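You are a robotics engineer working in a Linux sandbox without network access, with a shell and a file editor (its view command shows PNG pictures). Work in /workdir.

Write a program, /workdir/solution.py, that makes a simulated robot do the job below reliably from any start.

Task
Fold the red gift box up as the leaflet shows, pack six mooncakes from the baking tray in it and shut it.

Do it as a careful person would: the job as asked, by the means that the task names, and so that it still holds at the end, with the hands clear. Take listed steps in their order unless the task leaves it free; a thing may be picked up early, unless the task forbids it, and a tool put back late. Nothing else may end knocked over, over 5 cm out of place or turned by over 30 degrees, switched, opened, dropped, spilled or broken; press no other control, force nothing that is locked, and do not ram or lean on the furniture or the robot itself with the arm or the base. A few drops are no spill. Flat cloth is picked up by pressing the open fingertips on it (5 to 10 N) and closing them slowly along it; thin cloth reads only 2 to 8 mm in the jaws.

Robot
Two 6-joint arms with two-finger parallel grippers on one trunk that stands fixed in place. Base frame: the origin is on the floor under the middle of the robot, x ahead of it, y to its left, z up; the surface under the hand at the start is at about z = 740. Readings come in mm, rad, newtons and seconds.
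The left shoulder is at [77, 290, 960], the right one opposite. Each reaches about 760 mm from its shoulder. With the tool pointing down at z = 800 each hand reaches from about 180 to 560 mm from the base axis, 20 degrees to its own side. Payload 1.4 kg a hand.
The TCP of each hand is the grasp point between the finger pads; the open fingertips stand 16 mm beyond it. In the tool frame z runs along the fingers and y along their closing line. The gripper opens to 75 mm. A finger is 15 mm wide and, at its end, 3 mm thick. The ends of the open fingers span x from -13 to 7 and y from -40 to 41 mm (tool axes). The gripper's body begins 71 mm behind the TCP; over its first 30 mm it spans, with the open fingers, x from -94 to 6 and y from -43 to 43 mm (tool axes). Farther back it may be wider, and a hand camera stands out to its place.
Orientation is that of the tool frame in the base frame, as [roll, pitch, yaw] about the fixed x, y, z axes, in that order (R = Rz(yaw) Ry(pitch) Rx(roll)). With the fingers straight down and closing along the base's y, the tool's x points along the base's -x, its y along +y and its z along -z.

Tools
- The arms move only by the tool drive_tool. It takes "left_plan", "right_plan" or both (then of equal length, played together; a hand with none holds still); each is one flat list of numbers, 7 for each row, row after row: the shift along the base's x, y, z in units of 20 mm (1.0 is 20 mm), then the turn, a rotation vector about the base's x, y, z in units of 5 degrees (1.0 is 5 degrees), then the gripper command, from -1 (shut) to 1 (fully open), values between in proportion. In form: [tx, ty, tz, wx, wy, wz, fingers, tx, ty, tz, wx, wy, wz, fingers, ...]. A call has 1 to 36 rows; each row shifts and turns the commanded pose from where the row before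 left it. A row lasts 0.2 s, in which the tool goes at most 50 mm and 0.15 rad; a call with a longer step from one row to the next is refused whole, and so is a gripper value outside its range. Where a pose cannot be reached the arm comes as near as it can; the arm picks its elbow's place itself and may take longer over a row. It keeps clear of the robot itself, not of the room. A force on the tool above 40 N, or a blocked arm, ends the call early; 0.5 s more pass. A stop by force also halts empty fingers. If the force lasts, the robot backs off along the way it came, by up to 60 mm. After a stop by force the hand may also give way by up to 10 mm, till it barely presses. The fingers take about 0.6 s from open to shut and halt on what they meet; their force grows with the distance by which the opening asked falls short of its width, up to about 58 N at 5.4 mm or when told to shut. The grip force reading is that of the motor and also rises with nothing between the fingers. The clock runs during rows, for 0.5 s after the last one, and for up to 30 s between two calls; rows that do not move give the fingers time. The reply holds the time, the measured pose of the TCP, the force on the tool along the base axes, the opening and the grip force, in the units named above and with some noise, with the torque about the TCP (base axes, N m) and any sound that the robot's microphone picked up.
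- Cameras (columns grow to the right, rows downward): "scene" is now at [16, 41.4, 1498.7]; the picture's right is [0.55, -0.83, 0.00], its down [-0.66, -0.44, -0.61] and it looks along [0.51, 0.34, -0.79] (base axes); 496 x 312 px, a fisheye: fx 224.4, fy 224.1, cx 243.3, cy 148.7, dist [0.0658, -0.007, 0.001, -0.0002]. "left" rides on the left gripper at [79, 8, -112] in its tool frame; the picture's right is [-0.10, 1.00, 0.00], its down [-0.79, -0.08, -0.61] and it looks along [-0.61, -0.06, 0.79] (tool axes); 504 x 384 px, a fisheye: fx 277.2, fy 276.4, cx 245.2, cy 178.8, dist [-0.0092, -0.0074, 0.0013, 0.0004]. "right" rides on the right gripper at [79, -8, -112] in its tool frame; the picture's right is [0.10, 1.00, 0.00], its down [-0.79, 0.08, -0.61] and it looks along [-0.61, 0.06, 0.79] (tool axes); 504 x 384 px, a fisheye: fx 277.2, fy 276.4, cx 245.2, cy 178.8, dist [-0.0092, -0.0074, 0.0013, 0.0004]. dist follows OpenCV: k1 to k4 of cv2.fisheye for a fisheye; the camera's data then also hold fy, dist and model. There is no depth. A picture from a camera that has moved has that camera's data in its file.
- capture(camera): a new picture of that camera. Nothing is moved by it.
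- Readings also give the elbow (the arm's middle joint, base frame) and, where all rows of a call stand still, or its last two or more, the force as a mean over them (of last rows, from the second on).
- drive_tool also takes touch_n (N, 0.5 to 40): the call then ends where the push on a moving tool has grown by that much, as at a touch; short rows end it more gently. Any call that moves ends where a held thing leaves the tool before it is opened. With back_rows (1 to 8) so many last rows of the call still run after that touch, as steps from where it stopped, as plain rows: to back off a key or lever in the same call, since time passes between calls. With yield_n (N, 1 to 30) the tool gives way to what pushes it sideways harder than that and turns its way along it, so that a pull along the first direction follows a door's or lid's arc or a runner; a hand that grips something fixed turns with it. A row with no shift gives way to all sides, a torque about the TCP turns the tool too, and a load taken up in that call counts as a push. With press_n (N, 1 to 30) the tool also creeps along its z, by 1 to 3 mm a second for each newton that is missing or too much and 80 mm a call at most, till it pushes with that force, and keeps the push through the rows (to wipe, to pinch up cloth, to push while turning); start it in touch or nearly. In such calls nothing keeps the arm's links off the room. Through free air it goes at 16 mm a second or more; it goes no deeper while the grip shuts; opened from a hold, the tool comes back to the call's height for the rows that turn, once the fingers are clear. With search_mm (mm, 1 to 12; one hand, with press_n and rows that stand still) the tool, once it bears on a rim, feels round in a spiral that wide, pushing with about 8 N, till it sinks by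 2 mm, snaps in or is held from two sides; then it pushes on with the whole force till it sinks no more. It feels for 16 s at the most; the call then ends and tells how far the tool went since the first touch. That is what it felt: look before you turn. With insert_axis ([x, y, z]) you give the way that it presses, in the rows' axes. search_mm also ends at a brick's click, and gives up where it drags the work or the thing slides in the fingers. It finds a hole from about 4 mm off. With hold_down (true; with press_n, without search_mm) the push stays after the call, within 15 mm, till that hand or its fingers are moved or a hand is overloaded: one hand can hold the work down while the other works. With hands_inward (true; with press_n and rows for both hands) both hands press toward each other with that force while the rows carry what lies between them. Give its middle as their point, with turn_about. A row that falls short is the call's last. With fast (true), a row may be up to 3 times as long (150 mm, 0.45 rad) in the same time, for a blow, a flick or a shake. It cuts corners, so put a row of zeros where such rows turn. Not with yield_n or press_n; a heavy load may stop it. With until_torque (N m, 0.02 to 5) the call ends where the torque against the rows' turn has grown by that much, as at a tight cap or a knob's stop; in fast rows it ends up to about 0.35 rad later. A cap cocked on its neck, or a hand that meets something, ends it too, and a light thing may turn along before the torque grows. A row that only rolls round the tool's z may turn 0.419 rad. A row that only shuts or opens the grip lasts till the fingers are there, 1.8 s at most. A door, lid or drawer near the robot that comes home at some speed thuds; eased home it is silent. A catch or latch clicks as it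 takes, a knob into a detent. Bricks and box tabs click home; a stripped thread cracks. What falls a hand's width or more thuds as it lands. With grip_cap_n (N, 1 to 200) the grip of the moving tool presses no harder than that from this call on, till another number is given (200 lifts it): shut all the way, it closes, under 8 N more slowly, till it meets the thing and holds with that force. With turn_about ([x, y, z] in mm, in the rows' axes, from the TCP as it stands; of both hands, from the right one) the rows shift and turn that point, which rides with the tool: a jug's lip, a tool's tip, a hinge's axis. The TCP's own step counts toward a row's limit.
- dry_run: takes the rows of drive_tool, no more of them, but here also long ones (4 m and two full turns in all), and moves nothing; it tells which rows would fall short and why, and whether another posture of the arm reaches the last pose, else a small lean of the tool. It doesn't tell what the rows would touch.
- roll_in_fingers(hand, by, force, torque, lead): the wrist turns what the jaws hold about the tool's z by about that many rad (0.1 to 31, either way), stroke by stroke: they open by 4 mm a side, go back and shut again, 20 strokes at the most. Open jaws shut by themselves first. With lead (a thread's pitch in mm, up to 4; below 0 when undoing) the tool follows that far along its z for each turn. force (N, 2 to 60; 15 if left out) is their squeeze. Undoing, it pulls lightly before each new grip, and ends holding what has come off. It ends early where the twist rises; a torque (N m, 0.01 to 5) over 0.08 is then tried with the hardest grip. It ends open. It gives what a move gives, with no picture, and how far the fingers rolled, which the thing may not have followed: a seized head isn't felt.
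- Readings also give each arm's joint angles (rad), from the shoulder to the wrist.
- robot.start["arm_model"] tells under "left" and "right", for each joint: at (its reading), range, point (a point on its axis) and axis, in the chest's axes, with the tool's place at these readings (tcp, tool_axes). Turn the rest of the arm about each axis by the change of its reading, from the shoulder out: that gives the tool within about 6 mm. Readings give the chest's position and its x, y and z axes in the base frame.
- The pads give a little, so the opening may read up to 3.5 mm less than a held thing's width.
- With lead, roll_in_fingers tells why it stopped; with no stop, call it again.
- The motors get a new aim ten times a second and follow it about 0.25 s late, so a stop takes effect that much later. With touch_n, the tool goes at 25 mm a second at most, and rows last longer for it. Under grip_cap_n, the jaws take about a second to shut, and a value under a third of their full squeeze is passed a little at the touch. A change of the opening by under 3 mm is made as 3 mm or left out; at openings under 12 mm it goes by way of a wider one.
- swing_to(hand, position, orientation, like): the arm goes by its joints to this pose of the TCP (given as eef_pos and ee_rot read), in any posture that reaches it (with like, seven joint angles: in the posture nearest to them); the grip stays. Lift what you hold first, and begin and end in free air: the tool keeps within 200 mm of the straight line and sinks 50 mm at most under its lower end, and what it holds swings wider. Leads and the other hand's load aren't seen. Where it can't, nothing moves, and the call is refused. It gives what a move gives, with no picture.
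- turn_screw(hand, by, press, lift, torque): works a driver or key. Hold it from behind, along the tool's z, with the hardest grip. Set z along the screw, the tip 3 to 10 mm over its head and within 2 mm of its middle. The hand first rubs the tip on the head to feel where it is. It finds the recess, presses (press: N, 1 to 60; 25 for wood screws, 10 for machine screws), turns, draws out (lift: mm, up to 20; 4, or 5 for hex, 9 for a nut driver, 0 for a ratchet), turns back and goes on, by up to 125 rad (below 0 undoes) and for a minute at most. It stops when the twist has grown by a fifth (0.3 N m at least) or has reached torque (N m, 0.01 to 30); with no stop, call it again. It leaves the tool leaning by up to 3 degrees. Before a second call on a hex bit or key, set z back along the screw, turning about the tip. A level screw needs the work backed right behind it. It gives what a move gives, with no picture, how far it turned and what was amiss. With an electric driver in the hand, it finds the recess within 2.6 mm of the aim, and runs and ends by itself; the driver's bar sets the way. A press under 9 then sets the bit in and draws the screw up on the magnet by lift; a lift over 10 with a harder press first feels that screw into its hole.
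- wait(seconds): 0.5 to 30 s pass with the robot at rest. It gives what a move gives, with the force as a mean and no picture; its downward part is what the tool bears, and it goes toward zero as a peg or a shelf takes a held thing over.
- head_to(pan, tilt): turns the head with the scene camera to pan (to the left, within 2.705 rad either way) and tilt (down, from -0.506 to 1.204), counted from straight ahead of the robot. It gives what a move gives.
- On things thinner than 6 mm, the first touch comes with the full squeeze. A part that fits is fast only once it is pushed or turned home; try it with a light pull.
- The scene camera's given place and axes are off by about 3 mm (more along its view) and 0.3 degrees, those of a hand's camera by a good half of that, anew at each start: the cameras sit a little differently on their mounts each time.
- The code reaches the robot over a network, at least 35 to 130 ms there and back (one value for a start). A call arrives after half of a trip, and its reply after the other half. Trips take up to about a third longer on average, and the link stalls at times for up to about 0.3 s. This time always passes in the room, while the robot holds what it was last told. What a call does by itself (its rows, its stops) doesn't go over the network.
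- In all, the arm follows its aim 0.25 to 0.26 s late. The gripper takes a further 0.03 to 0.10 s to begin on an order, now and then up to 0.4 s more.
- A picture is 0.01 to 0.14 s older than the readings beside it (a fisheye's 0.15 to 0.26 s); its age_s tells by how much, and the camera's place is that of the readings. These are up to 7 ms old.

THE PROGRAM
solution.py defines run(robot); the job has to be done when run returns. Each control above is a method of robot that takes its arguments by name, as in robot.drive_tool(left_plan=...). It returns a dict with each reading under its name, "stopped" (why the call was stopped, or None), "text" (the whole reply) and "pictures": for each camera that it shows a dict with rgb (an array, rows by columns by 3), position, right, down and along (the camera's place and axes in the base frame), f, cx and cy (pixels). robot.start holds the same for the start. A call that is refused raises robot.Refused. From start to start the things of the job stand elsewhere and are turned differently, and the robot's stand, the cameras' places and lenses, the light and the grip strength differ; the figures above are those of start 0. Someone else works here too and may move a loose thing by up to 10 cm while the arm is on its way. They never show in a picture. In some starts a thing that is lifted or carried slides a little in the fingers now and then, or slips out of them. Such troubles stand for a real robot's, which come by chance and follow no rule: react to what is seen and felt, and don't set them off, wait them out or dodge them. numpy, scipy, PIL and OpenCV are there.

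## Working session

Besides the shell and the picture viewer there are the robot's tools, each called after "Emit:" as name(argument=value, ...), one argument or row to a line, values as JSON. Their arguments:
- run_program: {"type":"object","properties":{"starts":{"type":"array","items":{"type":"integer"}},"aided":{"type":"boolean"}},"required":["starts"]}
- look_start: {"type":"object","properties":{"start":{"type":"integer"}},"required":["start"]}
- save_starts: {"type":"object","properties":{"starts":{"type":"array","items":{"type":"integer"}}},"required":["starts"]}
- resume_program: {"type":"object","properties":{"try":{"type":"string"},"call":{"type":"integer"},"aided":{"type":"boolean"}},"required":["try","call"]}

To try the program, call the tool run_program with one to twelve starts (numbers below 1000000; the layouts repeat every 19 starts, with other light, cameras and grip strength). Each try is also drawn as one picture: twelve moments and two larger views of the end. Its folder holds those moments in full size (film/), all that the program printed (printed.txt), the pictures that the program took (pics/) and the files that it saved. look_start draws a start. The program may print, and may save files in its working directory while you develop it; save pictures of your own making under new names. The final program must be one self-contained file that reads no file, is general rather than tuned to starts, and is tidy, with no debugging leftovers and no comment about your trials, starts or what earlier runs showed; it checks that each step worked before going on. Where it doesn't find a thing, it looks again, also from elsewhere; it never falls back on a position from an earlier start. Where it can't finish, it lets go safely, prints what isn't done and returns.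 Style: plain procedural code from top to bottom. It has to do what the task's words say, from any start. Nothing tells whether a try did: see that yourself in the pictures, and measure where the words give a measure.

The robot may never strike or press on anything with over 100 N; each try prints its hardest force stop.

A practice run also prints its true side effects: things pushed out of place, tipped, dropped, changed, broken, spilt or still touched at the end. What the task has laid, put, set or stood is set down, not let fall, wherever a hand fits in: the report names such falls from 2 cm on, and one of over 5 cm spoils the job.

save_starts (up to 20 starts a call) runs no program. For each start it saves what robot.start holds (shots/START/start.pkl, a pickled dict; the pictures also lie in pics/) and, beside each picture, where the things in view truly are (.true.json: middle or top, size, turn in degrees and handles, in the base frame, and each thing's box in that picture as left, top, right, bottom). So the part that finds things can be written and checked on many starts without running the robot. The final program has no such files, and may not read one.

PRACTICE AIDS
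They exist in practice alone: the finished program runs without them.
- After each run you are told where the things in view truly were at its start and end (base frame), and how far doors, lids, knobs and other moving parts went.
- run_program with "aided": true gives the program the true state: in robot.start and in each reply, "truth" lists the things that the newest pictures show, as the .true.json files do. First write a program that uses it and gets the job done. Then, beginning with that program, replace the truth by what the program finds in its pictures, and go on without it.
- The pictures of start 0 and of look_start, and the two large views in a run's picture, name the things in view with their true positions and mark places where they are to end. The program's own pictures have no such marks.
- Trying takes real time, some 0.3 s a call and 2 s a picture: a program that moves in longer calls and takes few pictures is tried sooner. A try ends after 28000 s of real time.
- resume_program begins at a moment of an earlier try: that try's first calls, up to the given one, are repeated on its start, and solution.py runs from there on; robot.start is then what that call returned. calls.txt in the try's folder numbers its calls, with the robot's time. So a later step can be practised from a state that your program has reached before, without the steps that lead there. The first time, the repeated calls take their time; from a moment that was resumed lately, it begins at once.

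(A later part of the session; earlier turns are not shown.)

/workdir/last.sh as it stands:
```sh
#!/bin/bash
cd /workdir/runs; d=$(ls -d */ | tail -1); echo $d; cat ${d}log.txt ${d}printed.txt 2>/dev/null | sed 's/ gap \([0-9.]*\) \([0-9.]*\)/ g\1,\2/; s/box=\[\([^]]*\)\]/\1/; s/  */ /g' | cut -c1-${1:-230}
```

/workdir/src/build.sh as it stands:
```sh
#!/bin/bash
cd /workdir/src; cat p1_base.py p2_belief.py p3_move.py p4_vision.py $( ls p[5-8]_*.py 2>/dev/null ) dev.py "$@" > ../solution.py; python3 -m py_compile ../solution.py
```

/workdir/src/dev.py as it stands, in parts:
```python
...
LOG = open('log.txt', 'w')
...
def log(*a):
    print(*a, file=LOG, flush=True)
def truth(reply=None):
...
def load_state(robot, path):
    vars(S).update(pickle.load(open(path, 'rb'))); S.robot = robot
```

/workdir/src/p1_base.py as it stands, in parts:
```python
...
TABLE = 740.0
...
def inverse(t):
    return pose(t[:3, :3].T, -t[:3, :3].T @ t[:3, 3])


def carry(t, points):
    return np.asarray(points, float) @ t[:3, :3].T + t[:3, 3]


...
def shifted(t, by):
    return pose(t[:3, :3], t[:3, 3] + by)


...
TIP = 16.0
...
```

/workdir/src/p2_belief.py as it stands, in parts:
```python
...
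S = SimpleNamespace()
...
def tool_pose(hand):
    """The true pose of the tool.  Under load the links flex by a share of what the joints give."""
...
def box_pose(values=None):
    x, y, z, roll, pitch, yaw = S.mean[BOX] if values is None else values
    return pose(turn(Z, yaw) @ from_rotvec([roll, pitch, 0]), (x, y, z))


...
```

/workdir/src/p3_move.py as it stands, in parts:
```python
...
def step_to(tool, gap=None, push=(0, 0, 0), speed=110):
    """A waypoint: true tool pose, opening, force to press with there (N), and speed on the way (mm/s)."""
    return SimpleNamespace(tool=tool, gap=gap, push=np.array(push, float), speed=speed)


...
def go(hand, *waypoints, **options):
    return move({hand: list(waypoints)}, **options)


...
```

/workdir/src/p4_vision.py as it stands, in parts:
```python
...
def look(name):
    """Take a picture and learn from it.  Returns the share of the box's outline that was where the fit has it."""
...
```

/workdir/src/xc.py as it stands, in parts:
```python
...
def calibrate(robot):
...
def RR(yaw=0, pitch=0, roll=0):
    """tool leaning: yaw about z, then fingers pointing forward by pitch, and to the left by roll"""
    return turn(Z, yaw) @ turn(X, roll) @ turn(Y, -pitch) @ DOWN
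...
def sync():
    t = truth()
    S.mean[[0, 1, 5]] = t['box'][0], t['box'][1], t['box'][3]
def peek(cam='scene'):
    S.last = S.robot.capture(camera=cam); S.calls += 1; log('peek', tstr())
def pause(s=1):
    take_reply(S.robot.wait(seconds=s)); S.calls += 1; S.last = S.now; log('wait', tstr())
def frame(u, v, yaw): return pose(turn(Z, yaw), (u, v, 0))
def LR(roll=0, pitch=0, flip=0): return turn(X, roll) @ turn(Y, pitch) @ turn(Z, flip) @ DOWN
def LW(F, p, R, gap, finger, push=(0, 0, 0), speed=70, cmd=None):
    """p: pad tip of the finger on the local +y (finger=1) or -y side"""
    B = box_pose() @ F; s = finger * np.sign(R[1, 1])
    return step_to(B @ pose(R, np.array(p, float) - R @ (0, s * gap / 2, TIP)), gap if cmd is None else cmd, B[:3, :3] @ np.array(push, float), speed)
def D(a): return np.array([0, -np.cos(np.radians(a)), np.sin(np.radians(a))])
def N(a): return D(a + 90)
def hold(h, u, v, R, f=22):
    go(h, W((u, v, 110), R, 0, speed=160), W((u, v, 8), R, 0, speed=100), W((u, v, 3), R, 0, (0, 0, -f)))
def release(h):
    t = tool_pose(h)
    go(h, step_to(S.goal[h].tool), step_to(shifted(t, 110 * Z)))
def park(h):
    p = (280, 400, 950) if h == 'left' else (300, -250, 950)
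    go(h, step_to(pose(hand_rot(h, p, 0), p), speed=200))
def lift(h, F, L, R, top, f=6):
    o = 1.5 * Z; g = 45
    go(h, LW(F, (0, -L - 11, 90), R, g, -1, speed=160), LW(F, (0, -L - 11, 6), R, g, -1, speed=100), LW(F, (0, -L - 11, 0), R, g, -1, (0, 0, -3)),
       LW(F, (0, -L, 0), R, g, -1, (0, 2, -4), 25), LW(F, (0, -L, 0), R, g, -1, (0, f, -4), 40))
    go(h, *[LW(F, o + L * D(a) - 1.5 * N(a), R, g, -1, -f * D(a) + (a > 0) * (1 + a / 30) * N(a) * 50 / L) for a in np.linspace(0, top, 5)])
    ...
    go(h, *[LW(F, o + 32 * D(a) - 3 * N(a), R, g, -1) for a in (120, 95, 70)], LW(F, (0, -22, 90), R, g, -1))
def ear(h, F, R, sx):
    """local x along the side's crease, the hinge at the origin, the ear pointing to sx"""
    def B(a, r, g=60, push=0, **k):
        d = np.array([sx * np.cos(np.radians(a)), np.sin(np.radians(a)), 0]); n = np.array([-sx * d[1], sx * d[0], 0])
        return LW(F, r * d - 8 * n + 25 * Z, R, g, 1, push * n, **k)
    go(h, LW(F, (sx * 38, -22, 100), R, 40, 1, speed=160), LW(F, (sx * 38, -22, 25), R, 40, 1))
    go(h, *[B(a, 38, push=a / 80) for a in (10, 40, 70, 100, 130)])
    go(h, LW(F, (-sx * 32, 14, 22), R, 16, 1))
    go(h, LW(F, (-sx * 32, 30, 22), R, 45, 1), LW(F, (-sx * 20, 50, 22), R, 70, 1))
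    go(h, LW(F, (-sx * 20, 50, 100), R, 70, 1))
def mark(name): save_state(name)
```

```bash
cd /workdir/src; python3 - <<'E'
s=open('xc.py').read()
a=s.index('def lift('); b=s.index('def ear(')
s=s[:a]+'''def lift(h, F, L, R, top, f=9):
    o = 1.5 * Z; g = 75
    go(h, LW(F, (0, -L - 9, 80), R, g, -1, speed=160), LW(F, (0, -L - 9, 6), R, g, -1, speed=100), LW(F, (0, -L - 9, 0), R, g, -1, (0, 0, -2)),
       LW(F, (0, -L, 0), R, g, -1, (0, 2, -2), 20), LW(F, (0, -L, 0), R, g, -1, (0, f, -2), 40))
    go(h, *[LW(F, o + L * D(a) - 1.5 * N(a), R, g, -1, -f * D(a) + (min(a / 22, 1) * 3 * 50 / L + 2 * (a > 0)) * N(a), 60) for a in top * np.array([0, .15, .33, .6, .85, 1])])
def side(h, F, flip, pitch, top=135, wait=10):
    R = LR(5, pitch, flip); o = 1.5 * Z
    lift(h, F, 49.7, R, 60)
    go(h, LW(F, o + 60 * D(55) - 10 * N(55), R, 75, -1), LW(F, (0, -73, 40), R, 75, -1))
    R = LR(35, pitch, flip)
    go(h, LW(F, (0, -64, 20), R, 0, -1), LW(F, (0, -64, 4), R, 0, -1), LW(F, (0, -39, 3), R, 0, -1))
    go(h, *[LW(F, o + 33 * D(a) - 4 * N(a), R, 0, -1, np.clip((a - 40) / 13, 0, 7) * N(a), 90) for a in np.linspace(30, top, 9)])
    pause(wait)
    go(h, *[LW(F, o + 33 * D(a) - 4 * N(a), R, 0, -1, speed=90) for a in (top - 20, 90, 65)], LW(F, (0, -40, 110), R, 0, -1, speed=160))
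'''+s[b:]
open('xc.py','w').write(s)
E
cat > x6.py <<'E'
def run(robot):
    calibrate(robot)
    hold('left', 0, 60, RR(-20, 0, -20), 24)
    side('right', frame(0, -101.5, 0), 0, -10)
    release('left'); park('left'); peek()
    hold('right', 0, -35, RR(20, 10, 15), 24)
    side('left', frame(0, 101.5, 180), 180, 0)
    release('right'); park('right'); park('left'); look('scene')
    mark('sides')
E
./build.sh xc.py x6.py
```

```text
(no output)
```

Emit:
run_program(
  starts=[3],
  aided=true,
)

```text
start 3: the program ran to its end; ended at 108 s after 41 calls; force stops 0; side effects: none; picture: runs/022_start3/film.png
truly, at the start (base frame, mm): red gift box middle [357.0, 171.0, 741.0], turned -82.0 degrees; mooncake middle [305.0, -79.0, 756.0], turned 96.0 degrees; red gift box inside top [359.0, 171.0, 743.0], turned -82.0 degrees; mooncake middle [394.0, -149.0, 756.0], turned 147.0 degrees; mooncake middle [464.0, -61.0, 756.0], turned 164.0 degrees; mooncake middle [473.0, -140.0, 756.0], turned -179.0 degrees; mooncake middle [385.0, -70.0, 756.0], turned 130.0 degrees; mooncake middle [314.0, -158.0, 756.0], turned 113.0 degrees; red gift box front wall middle [257.0, 156.0, 741.0], turned to -0.0 degrees (shut 90.0, open 0.0); red gift box wall top middle [229.0, 152.0, 741.0], turned to -0.0 degrees (shut 90.0, open 0.0); red gift box inner wall middle [202.0, 148.0, 741.0], turned to -0.0 degrees (shut 90.0, open 0.0); red gift box right front ear middle [274.0, 31.0, 741.0], turned to -0.0 degrees (shut 90.0, open 0.0); red gift box right side middle [375.0, 46.0, 741.0], turned to 0.0 degrees (shut 90.0, open 0.0); red gift box back wall middle [457.0, 186.0, 741.0], turned to -0.0 degrees (shut 90.0, open 0.0); red gift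 box left front ear middle [237.0, 281.0, 741.0], turned to -0.0 degrees (shut 90.0, open 0.0); red gift box left side middle [339.0, 296.0, 741.0], turned to 0.0 degrees (shut 90.0, open 0.0)
truly, at the end (base frame, mm): red gift box middle [358.0, 171.0, 742.0], turned -82.0 degrees; mooncake middle [305.0, -79.0, 756.0], turned 96.0 degrees; red gift box inside top [359.0, 171.0, 743.0], turned -82.0 degrees; mooncake middle [394.0, -149.0, 756.0], turned 147.0 degrees; mooncake middle [464.0, -61.0, 756.0], turned 164.0 degrees; mooncake middle [473.0, -140.0, 756.0], turned -179.0 degrees; mooncake middle [385.0, -70.0, 756.0], turned 130.0 degrees; mooncake middle [314.0, -158.0, 756.0], turned 113.0 degrees; red gift box left side middle [340.0, 296.0, 742.0], turned to 0.0 degrees (shut 90.0, open 0.0); red gift box left front ear middle [238.0, 281.0, 742.0], turned to 0.1 degrees (shut 90.0, open 0.0); baking tray middle [389.0, -109.0, 746.0], turned -84.0 degrees; red gift box left back ear middle [439.0, 310.0, 742.0], turned to 0.0 degrees (shut 90.0, open 0.0); red gift box front wall middle [258.0, 156.0, 742.0], turned to 0.2 degrees (shut 90.0, open 0.0); red gift box wall top middle [230.0, 152.0, 742.0], turned to -0.0 degrees (shut 90.0, open 0.0); red gift box inner wall middle [203.0, 148.0, 742.0], turned to -0.0 degrees (shut 90.0, open 0.0); red gift box left lid wing middle [539.0, 314.0, 742.0], turned to 0.0 degrees (shut 90.0, open 0.0)
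truly, parts that move: red gift box front wall turns from 90 (shut) to 0 (open) degrees: -0 at the start, -0 to 0.3 on the way, 0.2 at the end; red gift box wall top turns from 90 (shut) to 0 (open) degrees: -0 at the start, -0 to -0 on the way, -0 at the end; red gift box inner wall turns from 90 (shut) to 0 (open) degrees: -0 at the start, -0 to -0 on the way, -0 at the end; red gift box right front ear turns from 90 (shut) to 0 (open) degrees: -0 at the start, -0 to -0 on the way, 0 at the end; red gift box right side turns from 90 (shut) to 0 (open) degrees: 0 at the start, 0 to 13.3 on the way, 13.3 at the end; red gift box back wall turns from 90 (shut) to 0 (open) degrees: -0 at the start, -0 to -0 on the way, 0 at the end; red gift box left front ear turns from 90 (shut) to 0 (open) degrees: -0 at the start, -0 to 0.1 on the way, 0.1 at the end; red gift box left side turns from 90 (shut) to 0 (open) degrees: 0 at the start, 0 to 0.1 on the way, 0 at the end
```

```bash
cd /workdir; ./last.sh 200
```

```text
022_start3/
#1 t=3 l tip [-69.7 249.4 263.9] e [ 0.3 -0.6 -0.1] F [-3.2 -2.8 -2.2] g75.1,0.0 | 357 171 741 8 0 
#1 t=3 r tip [ -49.9 -448.9 264.3] e [0.1 1.1 0.3] F [-3.3 -0.5 -2.1] g75.1,0.1 | 357 171 741 8 0 
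search 0.4425926 [366. 174. 740. 0. 0. 5.]
#3 look scene n=259 ok=0.96 chi=1 box [358.9 171.1 8.3] cam [ 0.3 0.1 0.6 0.1 -0. -0. ] | 357 171 741 8 0
#4 t=12 l tip [ 0.8 -1.6 111.6] e [-0.4 -0.9 -2.4] F [-2.4 1.6 -0.5] g75.1,0.0 | 357 171 741 8 0 
#5 look left n=170 ok=1.00 chi=3 box [359. 169.6 8.3] cam [ 4.4 5.4 2.6 -1.2 -0.9 -3.1] | 357 171 741 8 0
#6 t=15 l tip [-25.1 20.3 63.8] e [-0. 0. -0.9] F [ 3. -0.4 0.1] g75.1,0.0 | 357 171 741 8 0 
#7 look left n=131 ok=0.98 chi=3 box [358.7 170.5 8.3] cam [-1.3 0.2 0. 0.2 0.2 -0.3] | 357 171 741 8 0
#8 t=18 l tip [ 0.3 -5.3 45. ] e [-0.9 0.3 -0.1] F [-2.4 1. 0.2] g75.1,0.0 | 357 171 741 8 0 
#9 look left n=125 ok=0.95 chi=2 box [359.8 171.4 8.2] cam [ 1.3 0.1 -0.4 0.1 -0.4 -0.2] | 357 171 741 8 0
#10 t=22 l tip [-47.7 237. 193.2] e [-1.5 -0.7 -0.8] F [-3. -1. -1.3] g75.1,0.1 | 357 171 741 8 0 
#11 t=27 r tip [-26.8 -57.4 115.7] e [-0.5 -1.4 0.7] F [-3.3 -3.1 -0.7] g75.1,0.1 | 357 171 741 8 0 
#12 look right n=196 ok=1.00 chi=5 box [358.9 172. 8.3] cam [ 3.9 -8.7 1.9 -0.7 2.5 -4.2] | 357 171 741 8 0
#13 t=29 r tip [-27.9 -42.5 63.2] e [-1.9 -1.1 -3.9] F [ 0.3 2.4 -0.2] g75.1,0.2 | 357 171 741 8 0 
#14 look right n=126 ok=0.96 chi=3 box [358.5 171.7 8.2] cam [-2.1 1.2 -0.8 0. 0.3 0.5] | 357 171 741 8 0
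#15 t=33 r tip [-20. -49.8 47.4] e [ 1.8 -2.8 0.8] F [1.3 1.3 0.4] g75.1,0.1 | 357 171 741 8 0 
#16 look right n=168 ok=0.94 chi=6 box [357.4 171.4 8.2] cam [ 1.1 -2.3 -2.9 0.1 0.3 0.2] | 357 171 741 8 0
#17 t=37 r tip [-113.5 -360. 143.5] e [-3.9 -0.5 -0.5] F [-0.8 0.5 -1.6] g75.1,0.0 | 357 171 741 8 0 
#18 look scene n=258 ok=0.96 chi=0 box [357. 171.5 8.2] cam [ 0.1 -0.1 0.2 0. 0. -0. ] | 357 171 741 8 0
['box', 'left side', 'left front ear', 'left back ear', 'right front ear', 'right side', 'front', 'top']
STATE cal after call 18
#19 t=41 l tip [-0.8 61.1 4.3] e [-0.8 1.1 1.3] F [-0.2 -0.2 28.4] g0.0,39.5 | 357 171 741 8 0 
#20 t=46 r tip [ -0.7 -112.9 2.7] e [-0.7 1. -0.5] F [ -5.6 -12.8 2.4] g75.1,0.2 | 357 171 741 8 0 
#21 t=48 r tip [ -6.7 -39.2 50.1] e [-6.7 51. 3. ] F [0.6 1. 1. ] g75.1,0.1 | 357 171 741 8 0 rs=13 
#22 t=49 r tip [ -5. -136.6 38.8] e [-5. 0.6 -4.4] F [ 4.1 4.3 -0.5] g75.1,0.1 | 357 171 741 8 0 rs=13 
#23 t=52 r tip [ 1.5 -149. 1.4] e [ 1.5 -8.5 -1.6] F [-3.5 -4.2 2.6] g0.0,39.0 | 357 171 741 8 0 rs=11 
#24 t=55 r tip [ 5. -147.9 -1. ] e [ 5. -66.9 -28.7] F [ -1.1 -20.1 12.9] g0.0,38.7 | 357 174 741 8 0 rs=8 
wait 357 175 741 8 0 rs=8
#26 t=67 r tip [ -3.2 -141.1 105.4] e [-3.2 0.4 -4.6] F [-1. -0.8 -1.1] g0.0,38.9 | 357 175 741 8 0 rs=13 
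#27 t=69 l tip [ -1.4 65.8 113.6] e [-0.6 2. -0.8] F [ 0.6 -0.6 -2.7] g0.0,39.0 | 357 174 742 8 0 rs=13 
#28 t=71 l tip [-44.2 239.3 193.8] e [-0.4 2.2 -0.2] F [-2.1 -1.4 -2.5] g0.0,38.4 | 357 174 742 8 0 rs=13 
peek 357 174 742 8 0 rs=13
#30 t=75 r tip [ -4.4 -38.4 4. ] e [-4.4 -3.4 1. ] F [ 3.7 3.1 27.6] g0.0,39.5 | 357 174 741 8 0 rs=13 
#31 t=79 l tip [ -0.5 117.2 3.5] e [-0.5 3.3 0.3] F [-4.3 9.8 2.8] g75.1,0.5 | 357 174 741 8 0 rs=13 
#32 t=81 l tip [ 2.9 48.2 45.8] e [ 2.9 -42.1 -1.3] F [-0.2 0.1 -1.4] g74.7,0.0 | 358 170 741 8 0 rs=13 
#33 t=82 l tip [ -1.1 136.1 42.9] e [-1.1 -1.1 -0.4] F [-1.9 0.3 1.1] g74.7,0.1 | 358 170 741 8 0 rs=13 
#34 t=85 l tip [ 0.4 151.5 1.3] e [ 0.4 11. -1.7] F [1.9 7.3 3.2] g0.0,35.9 | 358 170 741 8 0 rs=13 
#35 t=88 l tip [-3.7 70.7 26.2] e [ -3.7 -10.3 -1.4] F [0.3 0.1 1.6] g0.0,36.1 | 358 170 741 8 0 rs=13 
wait 358 170 741 8 0 rs=13
#37 t=100 l tip [ -1.2 141.2 108. ] e [-1.2 -0.3 -2. ] F [ 2.6 0.4 -1.9] g0.0,36.0 | 358 170 741 8 0 rs=13 
#38 t=103 r tip [ -5.7 -42.3 110.9] e [ 0.3 -1. -2.1] F [-1.8 -1.8 -2. ] g0.0,38.9 | 358 171 742 8 0 rs=13 
#39 t=106 r tip [-115. -408.6 192.8] e [ 1.3 0.5 -1.2] F [2.3 2. 0.4] g0.0,38.9 | 358 171 742 8 0 
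#40 t=108 l tip [-43.3 237.2 193.4] e [ 0.5 0.1 -0.6] F [ 1.6 -0.6 0.9] g0.0,36.2 | 358 171 742 8 0 
#41 look scene n=259 ok=0.96 chi=1 box [357.1 171.7 8.1] cam [-0. -0.1 0.1 0. 0. -0. ] | 358 171 742 8 0
STATE sides after call 41
```

```bash
cd /workdir/src; cat > x7.py <<'E'
def quiet(on):
    global LOG
    if on: S.keep, LOG = LOG, open('detail.txt', 'a')
    else: LOG = S.keep
def run(robot):
    load_state(robot, '/workdir/runs/022_start3/state_cal.pkl')
    hold('left', 0, 70, RR(-20, 0, -25), 28)
    F = frame(0, -101.5, 0); h = 'right'; L = 49.7; o = 1.5 * Z; g = 75
    def tip(): return carry(inverse(box_pose() @ F) @ tool_pose(h), (0, -37.5, TIP))
    for roll, pitch, f, press in [(5, 0, 9, 2), (5, 0, 9, 5), (5, 0, 5, 2), (5, 0, 13, 4), (5, -10, 9, 2), (5, -10, 9, 5), (5, -25, 9, 3), (5, 15, 9, 3), (1, 0, 9, 3), (10, 0, 9, 3), (15, 0, 9, 3), (25, 0, 9, 3), (40, 0, 9, 3), (60, 0, 9, 3), (10, -25, 9, 3), (25, -25, 9, 3)]:
        R = LR(roll, pitch); z = 6 * abs(np.sin(np.radians(pitch))) + 3 * np.sin(np.radians(roll))
        quiet(1); sync(); out = []
        try:
            go(h, LW(F, (0, -L - 7, 25), R, g, -1, speed=160), LW(F, (0, -L - 7, 6), R, g, -1, speed=100), LW(F, (0, -L - 7, z), R, g, -1, (0, 0, -press - 2))); out.append(tip()[1:] + (L, -z))
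            go(h, LW(F, (0, -L, z), R, g, -1, (0, 2, -press), 25), LW(F, (0, -L, z), R, g, -1, (0, f, -press), 40)); out.append(tip()[1:] + (L, -z))
            go(h, *[LW(F, o + z * Z + L * D(a) - 1.5 * N(a), R, g, -1, -f * D(0) + (a > 0) * 1.5 * Z) for a in (0, 6, 12)])
            for k in range(3):
                a = truth()['right side']; out.append(np.array([a, tip()[2] - z - L * np.sin(np.radians(a))]))
                if a < 1: break
                pause(2)
            go(h, LW(F, (0, -L - 9, 25), R, g, -1))
        except Failed as e: out.append(str(e))
        quiet(0); log(roll, pitch, f, press, *out, 'rest', truth()['right side'], truth()['box'][1])
E
./build.sh xc.py x7.py
```

```text
(no output)
```

Emit:
resume_program(
  try="022_start3",
  call=18,
  aided=true,
)

```text
start 3: the program ran to its end; ended at 109 s after 48 calls; force stops 1, the hardest at 40 N; side effects: giftbox is still touched; picture: runs/023_start3/film.png
truly, at the start (base frame, mm): red gift box middle [357.0, 171.0, 741.0], turned -82.0 degrees; mooncake middle [305.0, -79.0, 756.0], turned 96.0 degrees; red gift box inside top [359.0, 171.0, 743.0], turned -82.0 degrees; mooncake middle [394.0, -149.0, 756.0], turned 147.0 degrees; mooncake middle [464.0, -61.0, 756.0], turned 164.0 degrees; mooncake middle [473.0, -140.0, 756.0], turned -179.0 degrees; mooncake middle [385.0, -70.0, 756.0], turned 130.0 degrees; mooncake middle [314.0, -158.0, 756.0], turned 113.0 degrees; red gift box front wall middle [257.0, 156.0, 741.0], turned to -0.0 degrees (shut 90.0, open 0.0); red gift box wall top middle [229.0, 152.0, 741.0], turned to -0.0 degrees (shut 90.0, open 0.0); red gift box inner wall middle [202.0, 148.0, 741.0], turned to -0.0 degrees (shut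 90.0, open 0.0); red gift box right front ear middle [274.0, 31.0, 741.0], turned to -0.0 degrees (shut 90.0, open 0.0); red gift box right side middle [375.0, 46.0, 741.0], turned to 0.0 degrees (shut 90.0, open 0.0); red gift box back wall middle [457.0, 186.0, 741.0], turned to -0.0 degrees (shut 90.0, open 0.0); red gift box left front ear middle [237.0, 281.0, 741.0], turned to -0.0 degrees (shut 90.0, open 0.0); red gift box left side middle [339.0, 296.0, 741.0], turned to 0.0 degrees (shut 90.0, open 0.0)
truly, at the end (base frame, mm): red gift box middle [369.0, 300.0, 741.0], turned -91.0 degrees; mooncake middle [305.0, -79.0, 756.0], turned 96.0 degrees; red gift box inside top [370.0, 300.0, 743.0], turned -91.0 degrees; mooncake middle [394.0, -149.0, 756.0], turned 147.0 degrees; mooncake middle [464.0, -61.0, 756.0], turned 164.0 degrees; mooncake middle [473.0, -140.0, 756.0], turned -179.0 degrees; mooncake middle [385.0, -70.0, 756.0], turned 130.0 degrees; mooncake middle [314.0, -158.0, 756.0], turned 113.0 degrees; red gift box right side middle [367.0, 174.0, 742.0], turned to 0.0 degrees (shut 90.0, open 0.0); red gift box right front ear middle [264.0, 175.0, 742.0], turned to 0.1 degrees (shut 90.0, open 0.0); red gift box front wall middle [267.0, 301.0, 742.0], turned to 0.0 degrees (shut 90.0, open 0.0); red gift box wall top middle [239.0, 302.0, 742.0], turned to -0.0 degrees (shut 90.0, open 0.0); red gift box right back ear middle [467.0, 172.0, 742.0], turned to 0.1 degrees (shut 90.0, open 0.0); red gift box back wall middle [470.0, 298.0, 742.0], turned to 0.0 degrees (shut 90.0, open 0.0); red gift box inner wall middle [212.0, 302.0, 742.0], turned to -0.0 degrees (shut 90.0, open 0.0); red gift box left side middle [370.0, 426.0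, 742.0], turned to 0.0 degrees (shut 90.0, open 0.0)
truly, parts that move: red gift box front wall turns from 90 (shut) to 0 (open) degrees: -0 at the start, -0 to -0 on the way, 0 at the end; red gift box wall top turns from 90 (shut) to 0 (open) degrees: -0 at the start, -0 to -0 on the way, -0 at the end; red gift box inner wall turns from 90 (shut) to 0 (open) degrees: -0 at the start, -0 to -0 on the way, -0 at the end; red gift box right front ear turns from 90 (shut) to 0 (open) degrees: -0 at the start, -0 to 0.1 on the way, 0.1 at the end; red gift box right side turns from 90 (shut) to 0 (open) degrees: 0 at the start, 0 to 9.1 on the way, 0 at the end; red gift box back wall turns from 90 (shut) to 0 (open) degrees: -0 at the start, -0 to -0 on the way, 0 at the end; red gift box left front ear turns from 90 (shut) to 0 (open) degrees: -0 at the start, -0 to -0 on the way, 0 at the end; red gift box left side turns from 90 (shut) to 0 (open) degrees: 0 at the start, 0 to 0 on the way, 0 at the end
```

```bash
cd /workdir; ./last.sh 200
```

```text
023_start3/
#19 t=41 l tip [-1.4 71.8 4.6] e [-1.4 1.8 1.6] F [-0.2 1.1 33.5] g0.0,39.5 | 357 171 741 8 0 
5 0 9 2 [-10.7 -3. ] [ 1.6 -1.5] [ 7.9 -1.3] [ 8.3 -1.6] [ 8.7 -1.8] rest -0.0 171.0
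5 0 9 5 [-8.6 -2.7] [55.3 -1. ] [-0. 19.7] rest -0.0 229.0
5 0 5 2 [-11.6 -2.8] the right hand cannot reach [372. 114. 759.] [50.3 84.9 13.7 75.1 87.1 40.9] rest -0.0 229.0
5 0 13 4 [-9.2 -3.2] the right hand cannot reach [372. 114. 759.] [50.3 84.8 13.7 75. 87.1 40.9] rest -0.0 229.0
5 -10 9 2 [-8.9 -3. ] [65.9 12.1] [-0. 31.3] rest -0.0 267.0
5 -10 9 5 [-10.9 -1.3] [ 1. -1.4] [-0. -1.3] rest -0.0 287.0
5 -25 9 3 [17.9 4.8] [20.7 4.2] [0. 4.2] rest 0.0 288.0
5 15 9 3 the right hand cannot reach [368. 166. 784.] [55.2 85.8 6.1 78. 92. 51.9] rest 0.0 288.0
1 0 9 3 the right hand cannot reach [364. 167. 782.] [56.6 86.1 5.2 78.9 96.4 53.2] rest 0.0 288.0
10 0 9 3 the right hand cannot reach [364. 164. 787.] [52.9 85.1 7.7 76.1 84.6 50. ] rest 0.0 288.0
15 0 9 3 [19.3 3.7] [27.2 2. ] the right hand cannot reach [364. 170. 776.] [52.6 83.7 13.6 67.5 81.5 50.1] rest -0.0 291.0
25 0 9 3 [34.2 1. ] [47.9 2.5] [0. 2.4] rest 0.0 294.0
40 0 9 3 [18.3 1.3] [60.4 12.9] [ 0. 13.4] rest 0.0 292.0
60 0 9 3 [23.6 2.6] [46.9 10.3] [ 0. 38.1] rest 0.0 293.0
10 -25 9 3 [17. 2.7] [20.3 1.9] [-0. 2.] rest -0.0 293.0
25 -25 9 3 [21.8 0.2] [49.2 6.7] [0. 6.2] rest 0.0 300.0
```

```bash
cd /workdir/src; sed -i "s/RR(-20, 0, -25), 28)/RR(-20, 0, -25), 22)/; s/(5, 0, 13, 4), /(5, 0, 7, 4), /" x7.py; ./build.sh xc.py x7.py; grep -n -i "stop\|force" ../runs/023_start3/detail.txt | cut -c1-220 | head -3
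```

```text
8:#27 t=57 r tip [  -5.7 -122.4    0.5] e 0 F [ 0.1 -0.3 -0.4] gap 75.1 0.0 stopped in row 3 (right hand): the force on the tool passed its limit at 40 N (the readings are from after the stop); the commanded pose is now 
```

Emit:
resume_program(
  try="022_start3",
  call=18,
  aided=true,
)

```text
start 3: the program ran to its end; ended at 173 s after 82 calls; force stops 0; side effects: giftbox is still touched; picture: runs/024_start3/film.png
truly, at the start (base frame, mm): red gift box middle [357.0, 171.0, 741.0], turned -82.0 degrees; mooncake middle [305.0, -79.0, 756.0], turned 96.0 degrees; red gift box inside top [359.0, 171.0, 743.0], turned -82.0 degrees; mooncake middle [394.0, -149.0, 756.0], turned 147.0 degrees; mooncake middle [464.0, -61.0, 756.0], turned 164.0 degrees; mooncake middle [473.0, -140.0, 756.0], turned -179.0 degrees; mooncake middle [385.0, -70.0, 756.0], turned 130.0 degrees; mooncake middle [314.0, -158.0, 756.0], turned 113.0 degrees; red gift box front wall middle [257.0, 156.0, 741.0], turned to -0.0 degrees (shut 90.0, open 0.0); red gift box wall top middle [229.0, 152.0, 741.0], turned to -0.0 degrees (shut 90.0, open 0.0); red gift box inner wall middle [202.0, 148.0, 741.0], turned to -0.0 degrees (shut 90.0, open 0.0); red gift box right front ear middle [274.0, 31.0, 741.0], turned to -0.0 degrees (shut 90.0, open 0.0); red gift box right side middle [375.0, 46.0, 741.0], turned to 0.0 degrees (shut 90.0, open 0.0); red gift box back wall middle [457.0, 186.0, 741.0], turned to -0.0 degrees (shut 90.0, open 0.0); red gift box left front ear middle [237.0, 281.0, 741.0], turned to -0.0 degrees (shut 90.0, open 0.0); red gift box left side middle [339.0, 296.0, 741.0], turned to 0.0 degrees (shut 90.0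, open 0.0)
truly, at the end (base frame, mm): red gift box middle [358.0, 174.0, 741.0], turned -80.0 degrees; mooncake middle [305.0, -79.0, 756.0], turned 96.0 degrees; red gift box inside top [360.0, 175.0, 743.0], turned -80.0 degrees; mooncake middle [394.0, -149.0, 756.0], turned 147.0 degrees; mooncake middle [467.0, -57.0, 756.0], turned 166.0 degrees; mooncake middle [473.0, -140.0, 756.0], turned -179.0 degrees; mooncake middle [385.0, -70.0, 756.0], turned 130.0 degrees; mooncake middle [314.0, -158.0, 756.0], turned 113.0 degrees; red gift box left side middle [337.0, 299.0, 742.0], turned to 0.0 degrees (shut 90.0, open 0.0); red gift box right side middle [379.0, 50.0, 741.0], turned to -0.0 degrees (shut 90.0, open 0.0); red gift box right front ear middle [278.0, 33.0, 742.0], turned to 0.0 degrees (shut 90.0, open 0.0); red gift box left back ear middle [437.0, 315.0, 742.0], turned to 0.0 degrees (shut 90.0, open 0.0); red gift box left front ear middle [236.0, 282.0, 742.0], turned to 0.0 degrees (shut 90.0, open 0.0); red gift box right back ear middle [479.0, 67.0, 742.0], turned to 0.0 degrees (shut 90.0, open 0.0); red gift box back wall middle [458.0, 191.0, 741.0], turned to 0.0 degrees (shut 90.0, open 0.0); red gift box front wall middle [258.0, 157.0, 742.0], turned to 0.0 degrees (shut 90.0, open 0.0)
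truly, parts that move: red gift box front wall turns from 90 (shut) to 0 (open) degrees: -0 at the start, -0 to -0 on the way, 0 at the end; red gift box wall top turns from 90 (shut) to 0 (open) degrees: -0 at the start, -0 to -0 on the way, -0 at the end; red gift box inner wall turns from 90 (shut) to 0 (open) degrees: -0 at the start, -0 to -0 on the way, -0 at the end; red gift box right front ear turns from 90 (shut) to 0 (open) degrees: -0 at the start, -0 to -0 on the way, 0 at the end; red gift box right side turns from 90 (shut) to 0 (open) degrees: 0 at the start, 0 to 10.6 on the way, -0 at the end; red gift box back wall turns from 90 (shut) to 0 (open) degrees: -0 at the start, -0 to -0 on the way, 0 at the end; red gift box left front ear turns from 90 (shut) to 0 (open) degrees: -0 at the start, -0 to -0 on the way, 0 at the end; red gift box left side turns from 90 (shut) to 0 (open) degrees: 0 at the start, 0 to 0 on the way, 0 at the end
```

```bash
cd /workdir; ./last.sh 200
```

```text
024_start3/
#19 t=41 l tip [-1.1 72.7 4.1] e [-1.1 2.7 1.1] F [-1. 0.7 26.5] g0.0,39.5 | 357 171 741 8 0 
5 0 9 2 [-10.5 -2.9] [58.7 2.8] [-0. 25.] rest -0.0 171.0
5 0 9 5 [-11.4 -3. ] [ 2.1 -1.9] [ 9.3 -2. ] [ 9.8 -2.1] [10.2 -2.3] rest 0.0 172.0
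5 0 5 2 [-8.4 -3.3] [ 2.3 -1.2] [ 0.7 13.4] rest 0.7 172.0
5 0 7 4 [-10.8 -3.4] [ 2. -2.8] [ 8.6 -3.1] [ 9. -3.1] [ 9.4 -3.1] rest -0.0 172.0
5 -10 9 2 [-12.8 -3.3] [ 1.5 -2.1] [ 6.3 -1.8] [ 6.7 -2.2] [ 7.8 -2.1] rest -0.0 173.0
5 -10 9 5 [-11.6 -2.6] [ 1.3 -2.1] [ 6.8 -2.3] [ 7.3 -2.3] [ 7.7 -2.4] rest -0.0 173.0
5 -25 9 3 [-13.8 -2.5] [62.2 11.1] [-0. 38.1] rest -0.0 173.0
5 15 9 3 the right hand cannot reach [381. 53. 784.] [42.5 88.7 5. 94. 78.7 27.4] rest -0.0 173.0
1 0 9 3 [-9.2 0. ] [ 1.9 -0.8] [ 0.8 18. ] rest 0.8 173.0
10 0 9 3 [-11.9 -4. ] [ 2.1 -2. ] [ 8.1 -2.9] [ 8.5 -3.1] [ 8.9 -2.9] rest -0.0 174.0
15 0 9 3 [-12. -3.2] [ 1.6 -2. ] [ 8.7 -2.5] [ 9.1 -2.5] [ 9.5 -2.5] rest 0.0 174.0
25 0 9 3 [-13.9 -3.8] [41.9 13.1] [ 0. 32.4] rest 0.0 174.0
40 0 9 3 [-13.3 -4.2] [ 2.4 -1.1] [ 0.7 32.5] rest 0.7 174.0
60 0 9 3 [-6.7 7.2] [16.1 0.4] [ 0.7 26.1] rest 0.7 174.0
10 -25 9 3 [-13.5 -2.9] [ 1.1 -0. ] [ 6.4 -1.3] [ 6.8 -1.3] [ 7.2 -1.4] rest -0.0 174.0
25 -25 9 3 [-12.3 -3.3] [45. 16.8] [-0. 45.8] rest -0.0 174.0
```

```bash
cd /workdir/src; cat >> p2_belief.py <<'E'


def learn(error, spread):
    """Update the belief by one measurement: error() tells how far the belief is off it."""
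    mean, now = S.mean, error()
    slope = np.zeros(len(mean))
    for i, step in enumerate(0.05 * np.eye(len(mean))):
        S.mean = mean + step
        slope[i] = (error() - now) / 0.05
    gain = S.cov @ slope / (slope @ S.cov @ slope + spread ** 2)
    S.mean, S.cov = mean - gain * now, S.cov - np.outer(gain, slope @ S.cov)


def fingertips(hand):
    """The true corners of both fingers' ends."""
    half = S.now[hand + "_finger_gap"] / 2
    return carry(tool_pose(hand), [(x, s * y, TIP) for x in (-6, 6) for s in (1, -1) for y in (half, half + 2)])


def rests_on(hand, level):
    """Learn from a hand whose lowest fingertip bears on something this high above the table."""
    learn(lambda: fingertips(hand)[:, 2].min() - TABLE - level, 0.8)
E
python3 - <<'E'
s=open('xc.py').read()
a=s.index('def lift('); b=s.index('def ear(')
s=s[:a]+'''def local_tip(h, F, R):
    return carry(inverse(box_pose() @ F) @ tool_pose(h), (0, -np.sign(R[1, 1]) * S.now[h + '_finger_gap'] / 2, TIP))
def lift(h, F, L, R, top, f=10, press=5):
    g = 75; z = 6 * abs(R[2, 0]) * Z; o = z + 1.5 * Z
    for attempt in range(3):
        go(h, LW(F, (0, -L - 6, 60), R, g, -1, speed=160), LW(F, (0, -L - 6, 6), R, g, -1, speed=100), LW(F, z + (0, -L - 6, 0), R, g, -1, (0, 0, -press)))
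        rests_on(h, 0); t0 = local_tip(h, F, R)
        go(h, LW(F, z + (0, -L, 0), R, g, -1, (0, 3, -press), 25), LW(F, z + (0, -L, 0), R, g, -1, (0, f, -press), 40))
        t1 = local_tip(h, F, R); log('land', t0, 'load', t1)
        if abs(t1[1] + L) < 6 and t1[2] - t0[2] < 1.6:
            go(h, *[LW(F, o + L * D(a) - 1.5 * N(a), R, g, -1, -f * D(a) + (a / 15 * 50 / L + 1.5 * (a > 0)) * N(a), 60) for a in top * np.array([0, .15, .33, .6, .85, 1])])
            t = local_tip(h, F, R) - o; log('lifted r', np.hypot(*t[1:]), 'a', np.degrees(np.arctan2(t[2], -t[1])))
            if np.hypot(*t[1:]) > L - 6 and t[1] < 0:
                go(h, LW(F, o + L * D(top), R, g, -1, -3 * D(top)), LW(F, o + (L + 12) * D(top - 10), R, g, -1))
                return True
        go(h, step_to(shifted(tool_pose(h), 30 * Z)))
    return False
def push_up(h, F, L, R, a0, top, wait, r=34):
    g = 45; o = 1.5 * Z; deep = min(L * np.sin(np.radians(a0)) - 2, 16); down = R[:, 2] * deep
    edge = lambda a: o + L * D(a) - 1.5 * N(a) + down
    go(h, LW(F, edge(a0) + (0, -12, 8), R, g, -1), LW(F, edge(a0) + (0, -10, 0), R, g, -1), LW(F, edge(a0), R, g, -1, (0, 1, 0), 40), LW(F, edge(a0), R, g, -1, (0, 5, 0), 40),
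       *[LW(F, edge(a), R, g, -1, -(5 - a / 20) * D(a) + (a - a0) / 15 * N(a)) for a in np.linspace(a0, 65, 5)[1:]])
    go(h, *[LW(F, o + r * D(a) - 3 * N(a), R, g, -1, a / 20 * N(a), 90) for a in np.linspace(85, top, 5)])
    pause(wait)
    go(h, *[LW(F, o + r * D(a) - 3 * N(a), R, g, -1, speed=90) for a in (top - 20, 90)], LW(F, (0, -25, 40), R, g, -1), LW(F, (0, -25, 110), R, g, -1, speed=160))
def side(h, F, flip, pitch, top=135, wait=10):
    if lift(h, F, 49.7, LR(7, pitch, flip), 45): push_up(h, F, 49.7, LR(18, pitch, flip), 16, top, wait)
'''+s[b:]
open('xc.py','w').write(s)
s=open('x6.py').read()
s=s.replace("    calibrate(robot)\n","    load_state(robot, '/workdir/runs/022_start3/state_cal.pkl')\n").replace(", 24)",", 22)")
open('x6.py','w').write(s)
E
./build.sh xc.py x6.py
```

```text
(no output)
```

Emit:
resume_program(
  try="022_start3",
  call=18,
  aided=true,
)

```text
start 3: the program ran to its end; ended at 104 s after 25 calls; force stops 0; side effects: none; picture: runs/025_start3/film.png
truly, at the start (base frame, mm): red gift box middle [357.0, 171.0, 741.0], turned -82.0 degrees; mooncake middle [305.0, -79.0, 756.0], turned 96.0 degrees; red gift box inside top [359.0, 171.0, 743.0], turned -82.0 degrees; mooncake middle [394.0, -149.0, 756.0], turned 147.0 degrees; mooncake middle [464.0, -61.0, 756.0], turned 164.0 degrees; mooncake middle [473.0, -140.0, 756.0], turned -179.0 degrees; mooncake middle [385.0, -70.0, 756.0], turned 130.0 degrees; mooncake middle [314.0, -158.0, 756.0], turned 113.0 degrees; red gift box front wall middle [257.0, 156.0, 741.0], turned to -0.0 degrees (shut 90.0, open 0.0); red gift box wall top middle [229.0, 152.0, 741.0], turned to -0.0 degrees (shut 90.0, open 0.0); red gift box inner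 wall middle [202.0, 148.0, 741.0], turned to -0.0 degrees (shut 90.0, open 0.0); red gift box right front ear middle [274.0, 31.0, 741.0], turned to -0.0 degrees (shut 90.0, open 0.0); red gift box right side middle [375.0, 46.0, 741.0], turned to 0.0 degrees (shut 90.0, open 0.0); red gift box back wall middle [457.0, 186.0, 741.0], turned to -0.0 degrees (shut 90.0, open 0.0); red gift box left front ear middle [237.0, 281.0, 741.0], turned to -0.0 degrees (shut 90.0, open 0.0); red gift box left side middle [339.0, 296.0, 741.0], turned to 0.0 degrees (shut 90.0, open 0.0)
truly, at the end (base frame, mm): red gift box middle [357.0, 170.0, 742.0], turned -82.0 degrees; mooncake middle [305.0, -79.0, 756.0], turned 96.0 degrees; red gift box inside top [359.0, 170.0, 743.0], turned -82.0 degrees; mooncake middle [394.0, -149.0, 756.0], turned 147.0 degrees; mooncake middle [464.0, -61.0, 756.0], turned 164.0 degrees; mooncake middle [473.0, -140.0, 756.0], turned -179.0 degrees; mooncake middle [385.0, -70.0, 756.0], turned 130.0 degrees; mooncake middle [314.0, -158.0, 756.0], turned 113.0 degrees; red gift box left side middle [342.0, 275.0, 766.0], turned to 80.1 degrees (shut 90.0, open 0.0); red gift box left front ear middle [240.0, 260.0, 766.0], turned to -1.2 degrees (shut 90.0, open 0.0); baking tray middle [389.0, -109.0, 746.0], turned -84.0 degrees; red gift box left back ear middle [441.0, 290.0, 766.0], turned to -1.3 degrees (shut 90.0, open 0.0); red gift box front wall middle [257.0, 155.0, 742.0], turned to 0.0 degrees (shut 90.0, open 0.0); red gift box wall top middle [229.0, 151.0, 742.0], turned to -0.0 degrees (shut 90.0, open 0.0); red gift box inner wall middle [202.0, 147.0, 742.0], turned to -0.0 degrees (shut 90.0, open 0.0); red gift box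 left lid wing middle [539.0, 313.0, 742.0], turned to 0.0 degrees (shut 90.0, open 0.0)
truly, parts that move: red gift box front wall turns from 90 (shut) to 0 (open) degrees: -0 at the start, -0 to 0.1 on the way, 0 at the end; red gift box wall top turns from 90 (shut) to 0 (open) degrees: -0 at the start, -0 to -0 on the way, -0 at the end; red gift box inner wall turns from 90 (shut) to 0 (open) degrees: -0 at the start, -0 to -0 on the way, -0 at the end; red gift box right front ear turns from 90 (shut) to 0 (open) degrees: -0 at the start, -0 to -0 on the way, 0 at the end; red gift box right side turns from 90 (shut) to 0 (open) degrees: 0 at the start, 0 to 26.7 on the way, 8.2 at the end; red gift box back wall turns from 90 (shut) to 0 (open) degrees: -0 at the start, -0 to 0.1 on the way, 0 at the end; red gift box left front ear turns from 90 (shut) to 0 (open) degrees: -0 at the start, -2.2 to -0 on the way, -1.2 at the end; red gift box left side turns from 90 (shut) to 0 (open) degrees: 0 at the start, 0 to 135.5 on the way, 80.1 at the end
```

```bash
cd /workdir; ./last.sh 200
```

```text
025_start3/
#19 t=41 l tip [-1.7 61.9 4.1] e [-1.7 1.9 1.1] F [-2.1 0.5 25.8] g0.0,38.9 | 357 171 741 8 0 
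#20 t=44 r tip [ -3.6 -127.8 2.8] e [-3.6 -7.8 -2.8] F [ 0.6 1.2 10.9] g74.7,0.0 | 357 171 741 8 0 
#21 t=46 r tip [ -3.9 -111.2 5.9] e [-3.9 2.7 0.3] F [ -1.3 -10.4 6.5] g75.1,0.0 | 357 172 741 8 0 
land [ -3.8 -62.7 0.5] load [ -3.9 -47. 0.9]
#22 t=47 r tip [ -3.7 -106.8 26.7] e [ -3.7 -6.3 -14.5] F [ -1.7 -14.5 -0.1] g75.1,0.1 | 357 172 741 8 0 rs=27 
lifted r 47.46962675870702 a 25.903639933127913
#23 t=49 r tip [ -2.5 -112.5 39.8] e [-2.5 2.4 -2.7] F [ 4.5 4.4 -0.5] g75.1,0.0 | 357 172 741 8 0 rs=8 
#24 t=52 r tip [ 1.3 -79.5 43.7] e [-0.7 19.4 1.8] F [-3.3 -2.8 0.3] g45.1,0.0 | 357 172 741 8 0 rs=8 
#25 t=53 r tip [ -5.5 -42.4 29.6] e [-5.5 15.7 -5. ] F [-1.6 -4.3 -0.1] g45.1,0.0 | 357 172 741 8 0 rs=8 
wait 357 172 741 8 0 rs=8
#27 t=66 r tip [ -3.8 -106.6 112.4] e [-3.8 -1.5 -4.5] F [ 0.6 0.4 -2.1] g45.1,0.0 | 357 172 741 8 0 rs=8 
#28 t=68 l tip [ -2.9 62.9 114.6] e [-1.4 0.8 0.4] F [ 0.7 1.5 -1.9] g0.0,38.7 | 357 171 742 8 0 rs=8 
#29 t=70 l tip [-44.4 239.4 194.9] e [-1.1 1.7 0.9] F [-2.6 -0.7 -2.4] g0.0,39.1 | 357 171 742 8 0 rs=8 
peek 357 171 742 8 0 rs=8
#31 t=73 r tip [ -4.7 -36.7 5.2] e [-4.7 -1.7 2.2] F [ 2.3 2.5 25.4] g0.0,38.0 | 357 171 741 8 0 rs=8 
#32 t=76 l tip [ -1.3 120.9 4.9] e [-1.3 0.9 0.4] F [-2.1 0.2 12.9] g74.7,0.0 | 357 171 741 8 0 rs=8 
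#33 t=77 l tip [ -1.6 114.4 5.4] e [-1.6 0.5 0.8] F [-2.5 10.6 7.1] g75.1,0.2 | 357 171 741 8 0 rs=8 
land [ 1.5 -56.6 0.3] load [ 2.1 -50.2 1. ]
#34 t=79 l tip [ -1.3 104. 35.2] e [-1.3 3.5 -5. ] F [ 0.7 10.5 0. ] g75.1,0.9 | 357 170 741 8 0 ls=37 rs=8 
lifted r 49.73142320470428 a 36.773560338652075
#35 t=80 l tip [ -1.8 111.9 41.5] e [-1.8 -2.9 0.1] F [ 3.1 -1.1 -0.7] g75.1,0.1 | 357 170 741 8 0 ls=13 rs=8 
#36 t=83 l tip [ -2.2 106.6 40.2] e [-2.2 7.8 -1.5] F [-2. 5.8 -0.4] g45.1,2.7 | 357 170 741 8 0 ls=55 rs=8 
#37 t=85 l tip [-2.3 57.5 32.8] e [-2.3 -0.7 -1.8] F [0.2 2.9 6.2] g44.8,1.0 | 357 170 741 8 0 ls=135 rs=8 lbe=0 lfe=0 
wait 357 170 741 8 0 ls=136 rs=8 lbe=-2 lfe=-2
#39 t=97 l tip [ -1.3 104.5 115.3] e [-1.3 -0.6 -1.6] F [-0.4 -0.6 -1.8] g44.4,0.0 | 357 170 741 8 0 rs=8 ls=80 lbe=-1 
#40 t=100 r tip [ -6.5 -39.1 115.1] e [ 0.3 -1.5 0.3] F [ 0.7 -0.2 -1.2] g0.0,37.9 | 357 170 742 8 0 ls=80 lbe=-1 lfe=-1 rs=8 
#41 t=102 r tip [-116.3 -405.8 191.6] e [-0.8 2.8 -2.4] F [ 2. 1. -0.1] g0.0,37.6 | 357 170 742 8 0 ls=80 lbe=-1 lfe=-1 
#42 t=104 l tip [-44.4 238. 191.7] e [-0.9 0.2 -2.3] F [-1.5 -0.8 -2.7] g44.4,0.0 | 357 170 742 8 0 ls=80 lfe=-1 lbe=-1 
#43 look scene n=257 ok=0.73 chi=1 box [356.8 170.7 8.1] cam [ 0. 0. -0.5 0. -0. 0. ] | 357 170 742 8 0 ls=80 lfe=-1 lbe=-1
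STATE sides after call 43
```

```bash
cd /workdir/src; python3 - <<'E'
s=open('xc.py').read()
a=s.index("            go(h, *[LW(F, o + L * D(a) - 1.5 * N(a), R, g, -1, -f"); b=s.index("        go(h, step_to(shifted(tool_pose(h), 30 * Z)))")
s=s[:a]+'''            at = lambda a, extra=0: LW(F, o + L * D(a) + (extra - 1.5) * N(a), R, g, -1, -f * D(a) + (a / 15 * 50 / L + 1.5 * (a > 0)) * N(a), 60)
            extra = 0
            for angles in [(0, 8, 16, 30), (top,), (top,)]:
                go(h, *[at(a, extra) for a in angles])
                t = local_tip(h, F, R) - o; r, a = np.hypot(*t[1:]), np.degrees(np.arctan2(t[2], -t[1])); log('lifted r', r, 'a', a)
                if abs(r - L) > 6 or a > top - 4: break
                extra += np.radians(angles[-1] - a) * L
            if abs(r - L) < 6 and a < 80:
                go(h, LW(F, o + L * D(a), R, g, -1, -2 * D(a)), LW(F, o + (L + 12) * D(a - 10), R, g, -1))
                return 0.55 * (a - 12)
'''+s[b:]
s=s.replace("    if lift(h, F, 49.7, LR(7, pitch, flip), 45): push_up(h, F, 49.7, LR(18, pitch, flip), 16, top, wait)","    rest = lift(h, F, 49.7, LR(7, pitch, flip), 48)\n    if rest: push_up(h, F, 49.7, LR(18, pitch, flip), rest, top, wait)")
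open('xc.py','w').write(s)
E
sed -i 's/frame(0, -101.5, 0), 0, -10)/frame(0, -101.5, 0), 0, -12)/' x6.py; ./build.sh xc.py x6.py
```

```text
(no output)
```

Emit:
resume_program(
  try="022_start3",
  call=18,
  aided=true,
)

```text
start 3: the program ran to its end; ended at 96 s after 27 calls; force stops 0; side effects: none; picture: runs/026_start3/film.png
truly, at the start (base frame, mm): red gift box middle [357.0, 171.0, 741.0], turned -82.0 degrees; mooncake middle [305.0, -79.0, 756.0], turned 96.0 degrees; red gift box inside top [359.0, 171.0, 743.0], turned -82.0 degrees; mooncake middle [394.0, -149.0, 756.0], turned 147.0 degrees; mooncake middle [464.0, -61.0, 756.0], turned 164.0 degrees; mooncake middle [473.0, -140.0, 756.0], turned -179.0 degrees; mooncake middle [385.0, -70.0, 756.0], turned 130.0 degrees; mooncake middle [314.0, -158.0, 756.0], turned 113.0 degrees; red gift box front wall middle [257.0, 156.0, 741.0], turned to -0.0 degrees (shut 90.0, open 0.0); red gift box wall top middle [229.0, 152.0, 741.0], turned to -0.0 degrees (shut 90.0, open 0.0); red gift box inner wall middle [202.0, 148.0, 741.0], turned to -0.0 degrees (shut 90.0, open 0.0); red gift box right front ear middle [274.0, 31.0, 741.0], turned to -0.0 degrees (shut 90.0, open 0.0); red gift box right side middle [375.0, 46.0, 741.0], turned to 0.0 degrees (shut 90.0, open 0.0); red gift box back wall middle [457.0, 186.0, 741.0], turned to -0.0 degrees (shut 90.0, open 0.0); red gift box left front ear middle [237.0, 281.0, 741.0], turned to -0.0 degrees (shut 90.0, open 0.0); red gift box left side middle [339.0, 296.0, 741.0], turned to 0.0 degrees (shut 90.0, open 0.0)
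truly, at the end (base frame, mm): red gift box middle [290.0, 42.0, 742.0], turned -71.0 degrees; mooncake middle [300.0, -135.0, 756.0], turned 105.0 degrees; red gift box inside top [292.0, 42.0, 743.0], turned -71.0 degrees; mooncake middle [398.0, -193.0, 756.0], turned 156.0 degrees; mooncake middle [454.0, -95.0, 756.0], turned 173.0 degrees; mooncake middle [475.0, -173.0, 756.0], turned -169.0 degrees; mooncake middle [377.0, -115.0, 756.0], turned 139.0 degrees; mooncake middle [320.0, -211.0, 756.0], turned 121.0 degrees; red gift box right front ear middle [232.0, -107.0, 755.0], turned to 1.4 degrees (shut 90.0, open 0.0); baking tray middle [388.0, -159.0, 746.0], turned -74.0 degrees; red gift box right side middle [330.0, -75.0, 754.0], turned to 31.1 degrees (shut 90.0, open 0.0); red gift box left back ear middle [345.0, 193.0, 742.0], turned to 0.2 degrees (shut 90.0, open 0.0); red gift box left side middle [250.0, 161.0, 742.0], turned to 0.1 degrees (shut 90.0, open 0.0); red gift box right back ear middle [425.0, -42.0, 754.0], turned to 0.0 degrees (shut 90.0, open 0.0); red gift box left lid wing middle [443.0, 216.0, 742.0], turned to 0.0 degrees (shut 90.0, open 0.0); red gift box wall top middle [168.0, 0.0, 742.0], turned to -0.0 degrees (shut 90.0, open 0.0)
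truly, parts that move: red gift box front wall turns from 90 (shut) to 0 (open) degrees: -0 at the start, -0 to -0 on the way, 0 at the end; red gift box wall top turns from 90 (shut) to 0 (open) degrees: -0 at the start, -0 to -0 on the way, -0 at the end; red gift box inner wall turns from 90 (shut) to 0 (open) degrees: -0 at the start, -0 to -0 on the way, -0 at the end; red gift box right front ear turns from 90 (shut) to 0 (open) degrees: -0 at the start, -0 to 1.4 on the way, 1.4 at the end; red gift box right side turns from 90 (shut) to 0 (open) degrees: 0 at the start, 0 to 31.2 on the way, 31.1 at the end; red gift box back wall turns from 90 (shut) to 0 (open) degrees: -0 at the start, -0 to 0.1 on the way, 0.1 at the end; red gift box left front ear turns from 90 (shut) to 0 (open) degrees: -0 at the start, -0 to 0.1 on the way, -0 at the end; red gift box left side turns from 90 (shut) to 0 (open) degrees: 0 at the start, 0 to 0.1 on the way, 0.1 at the end
```

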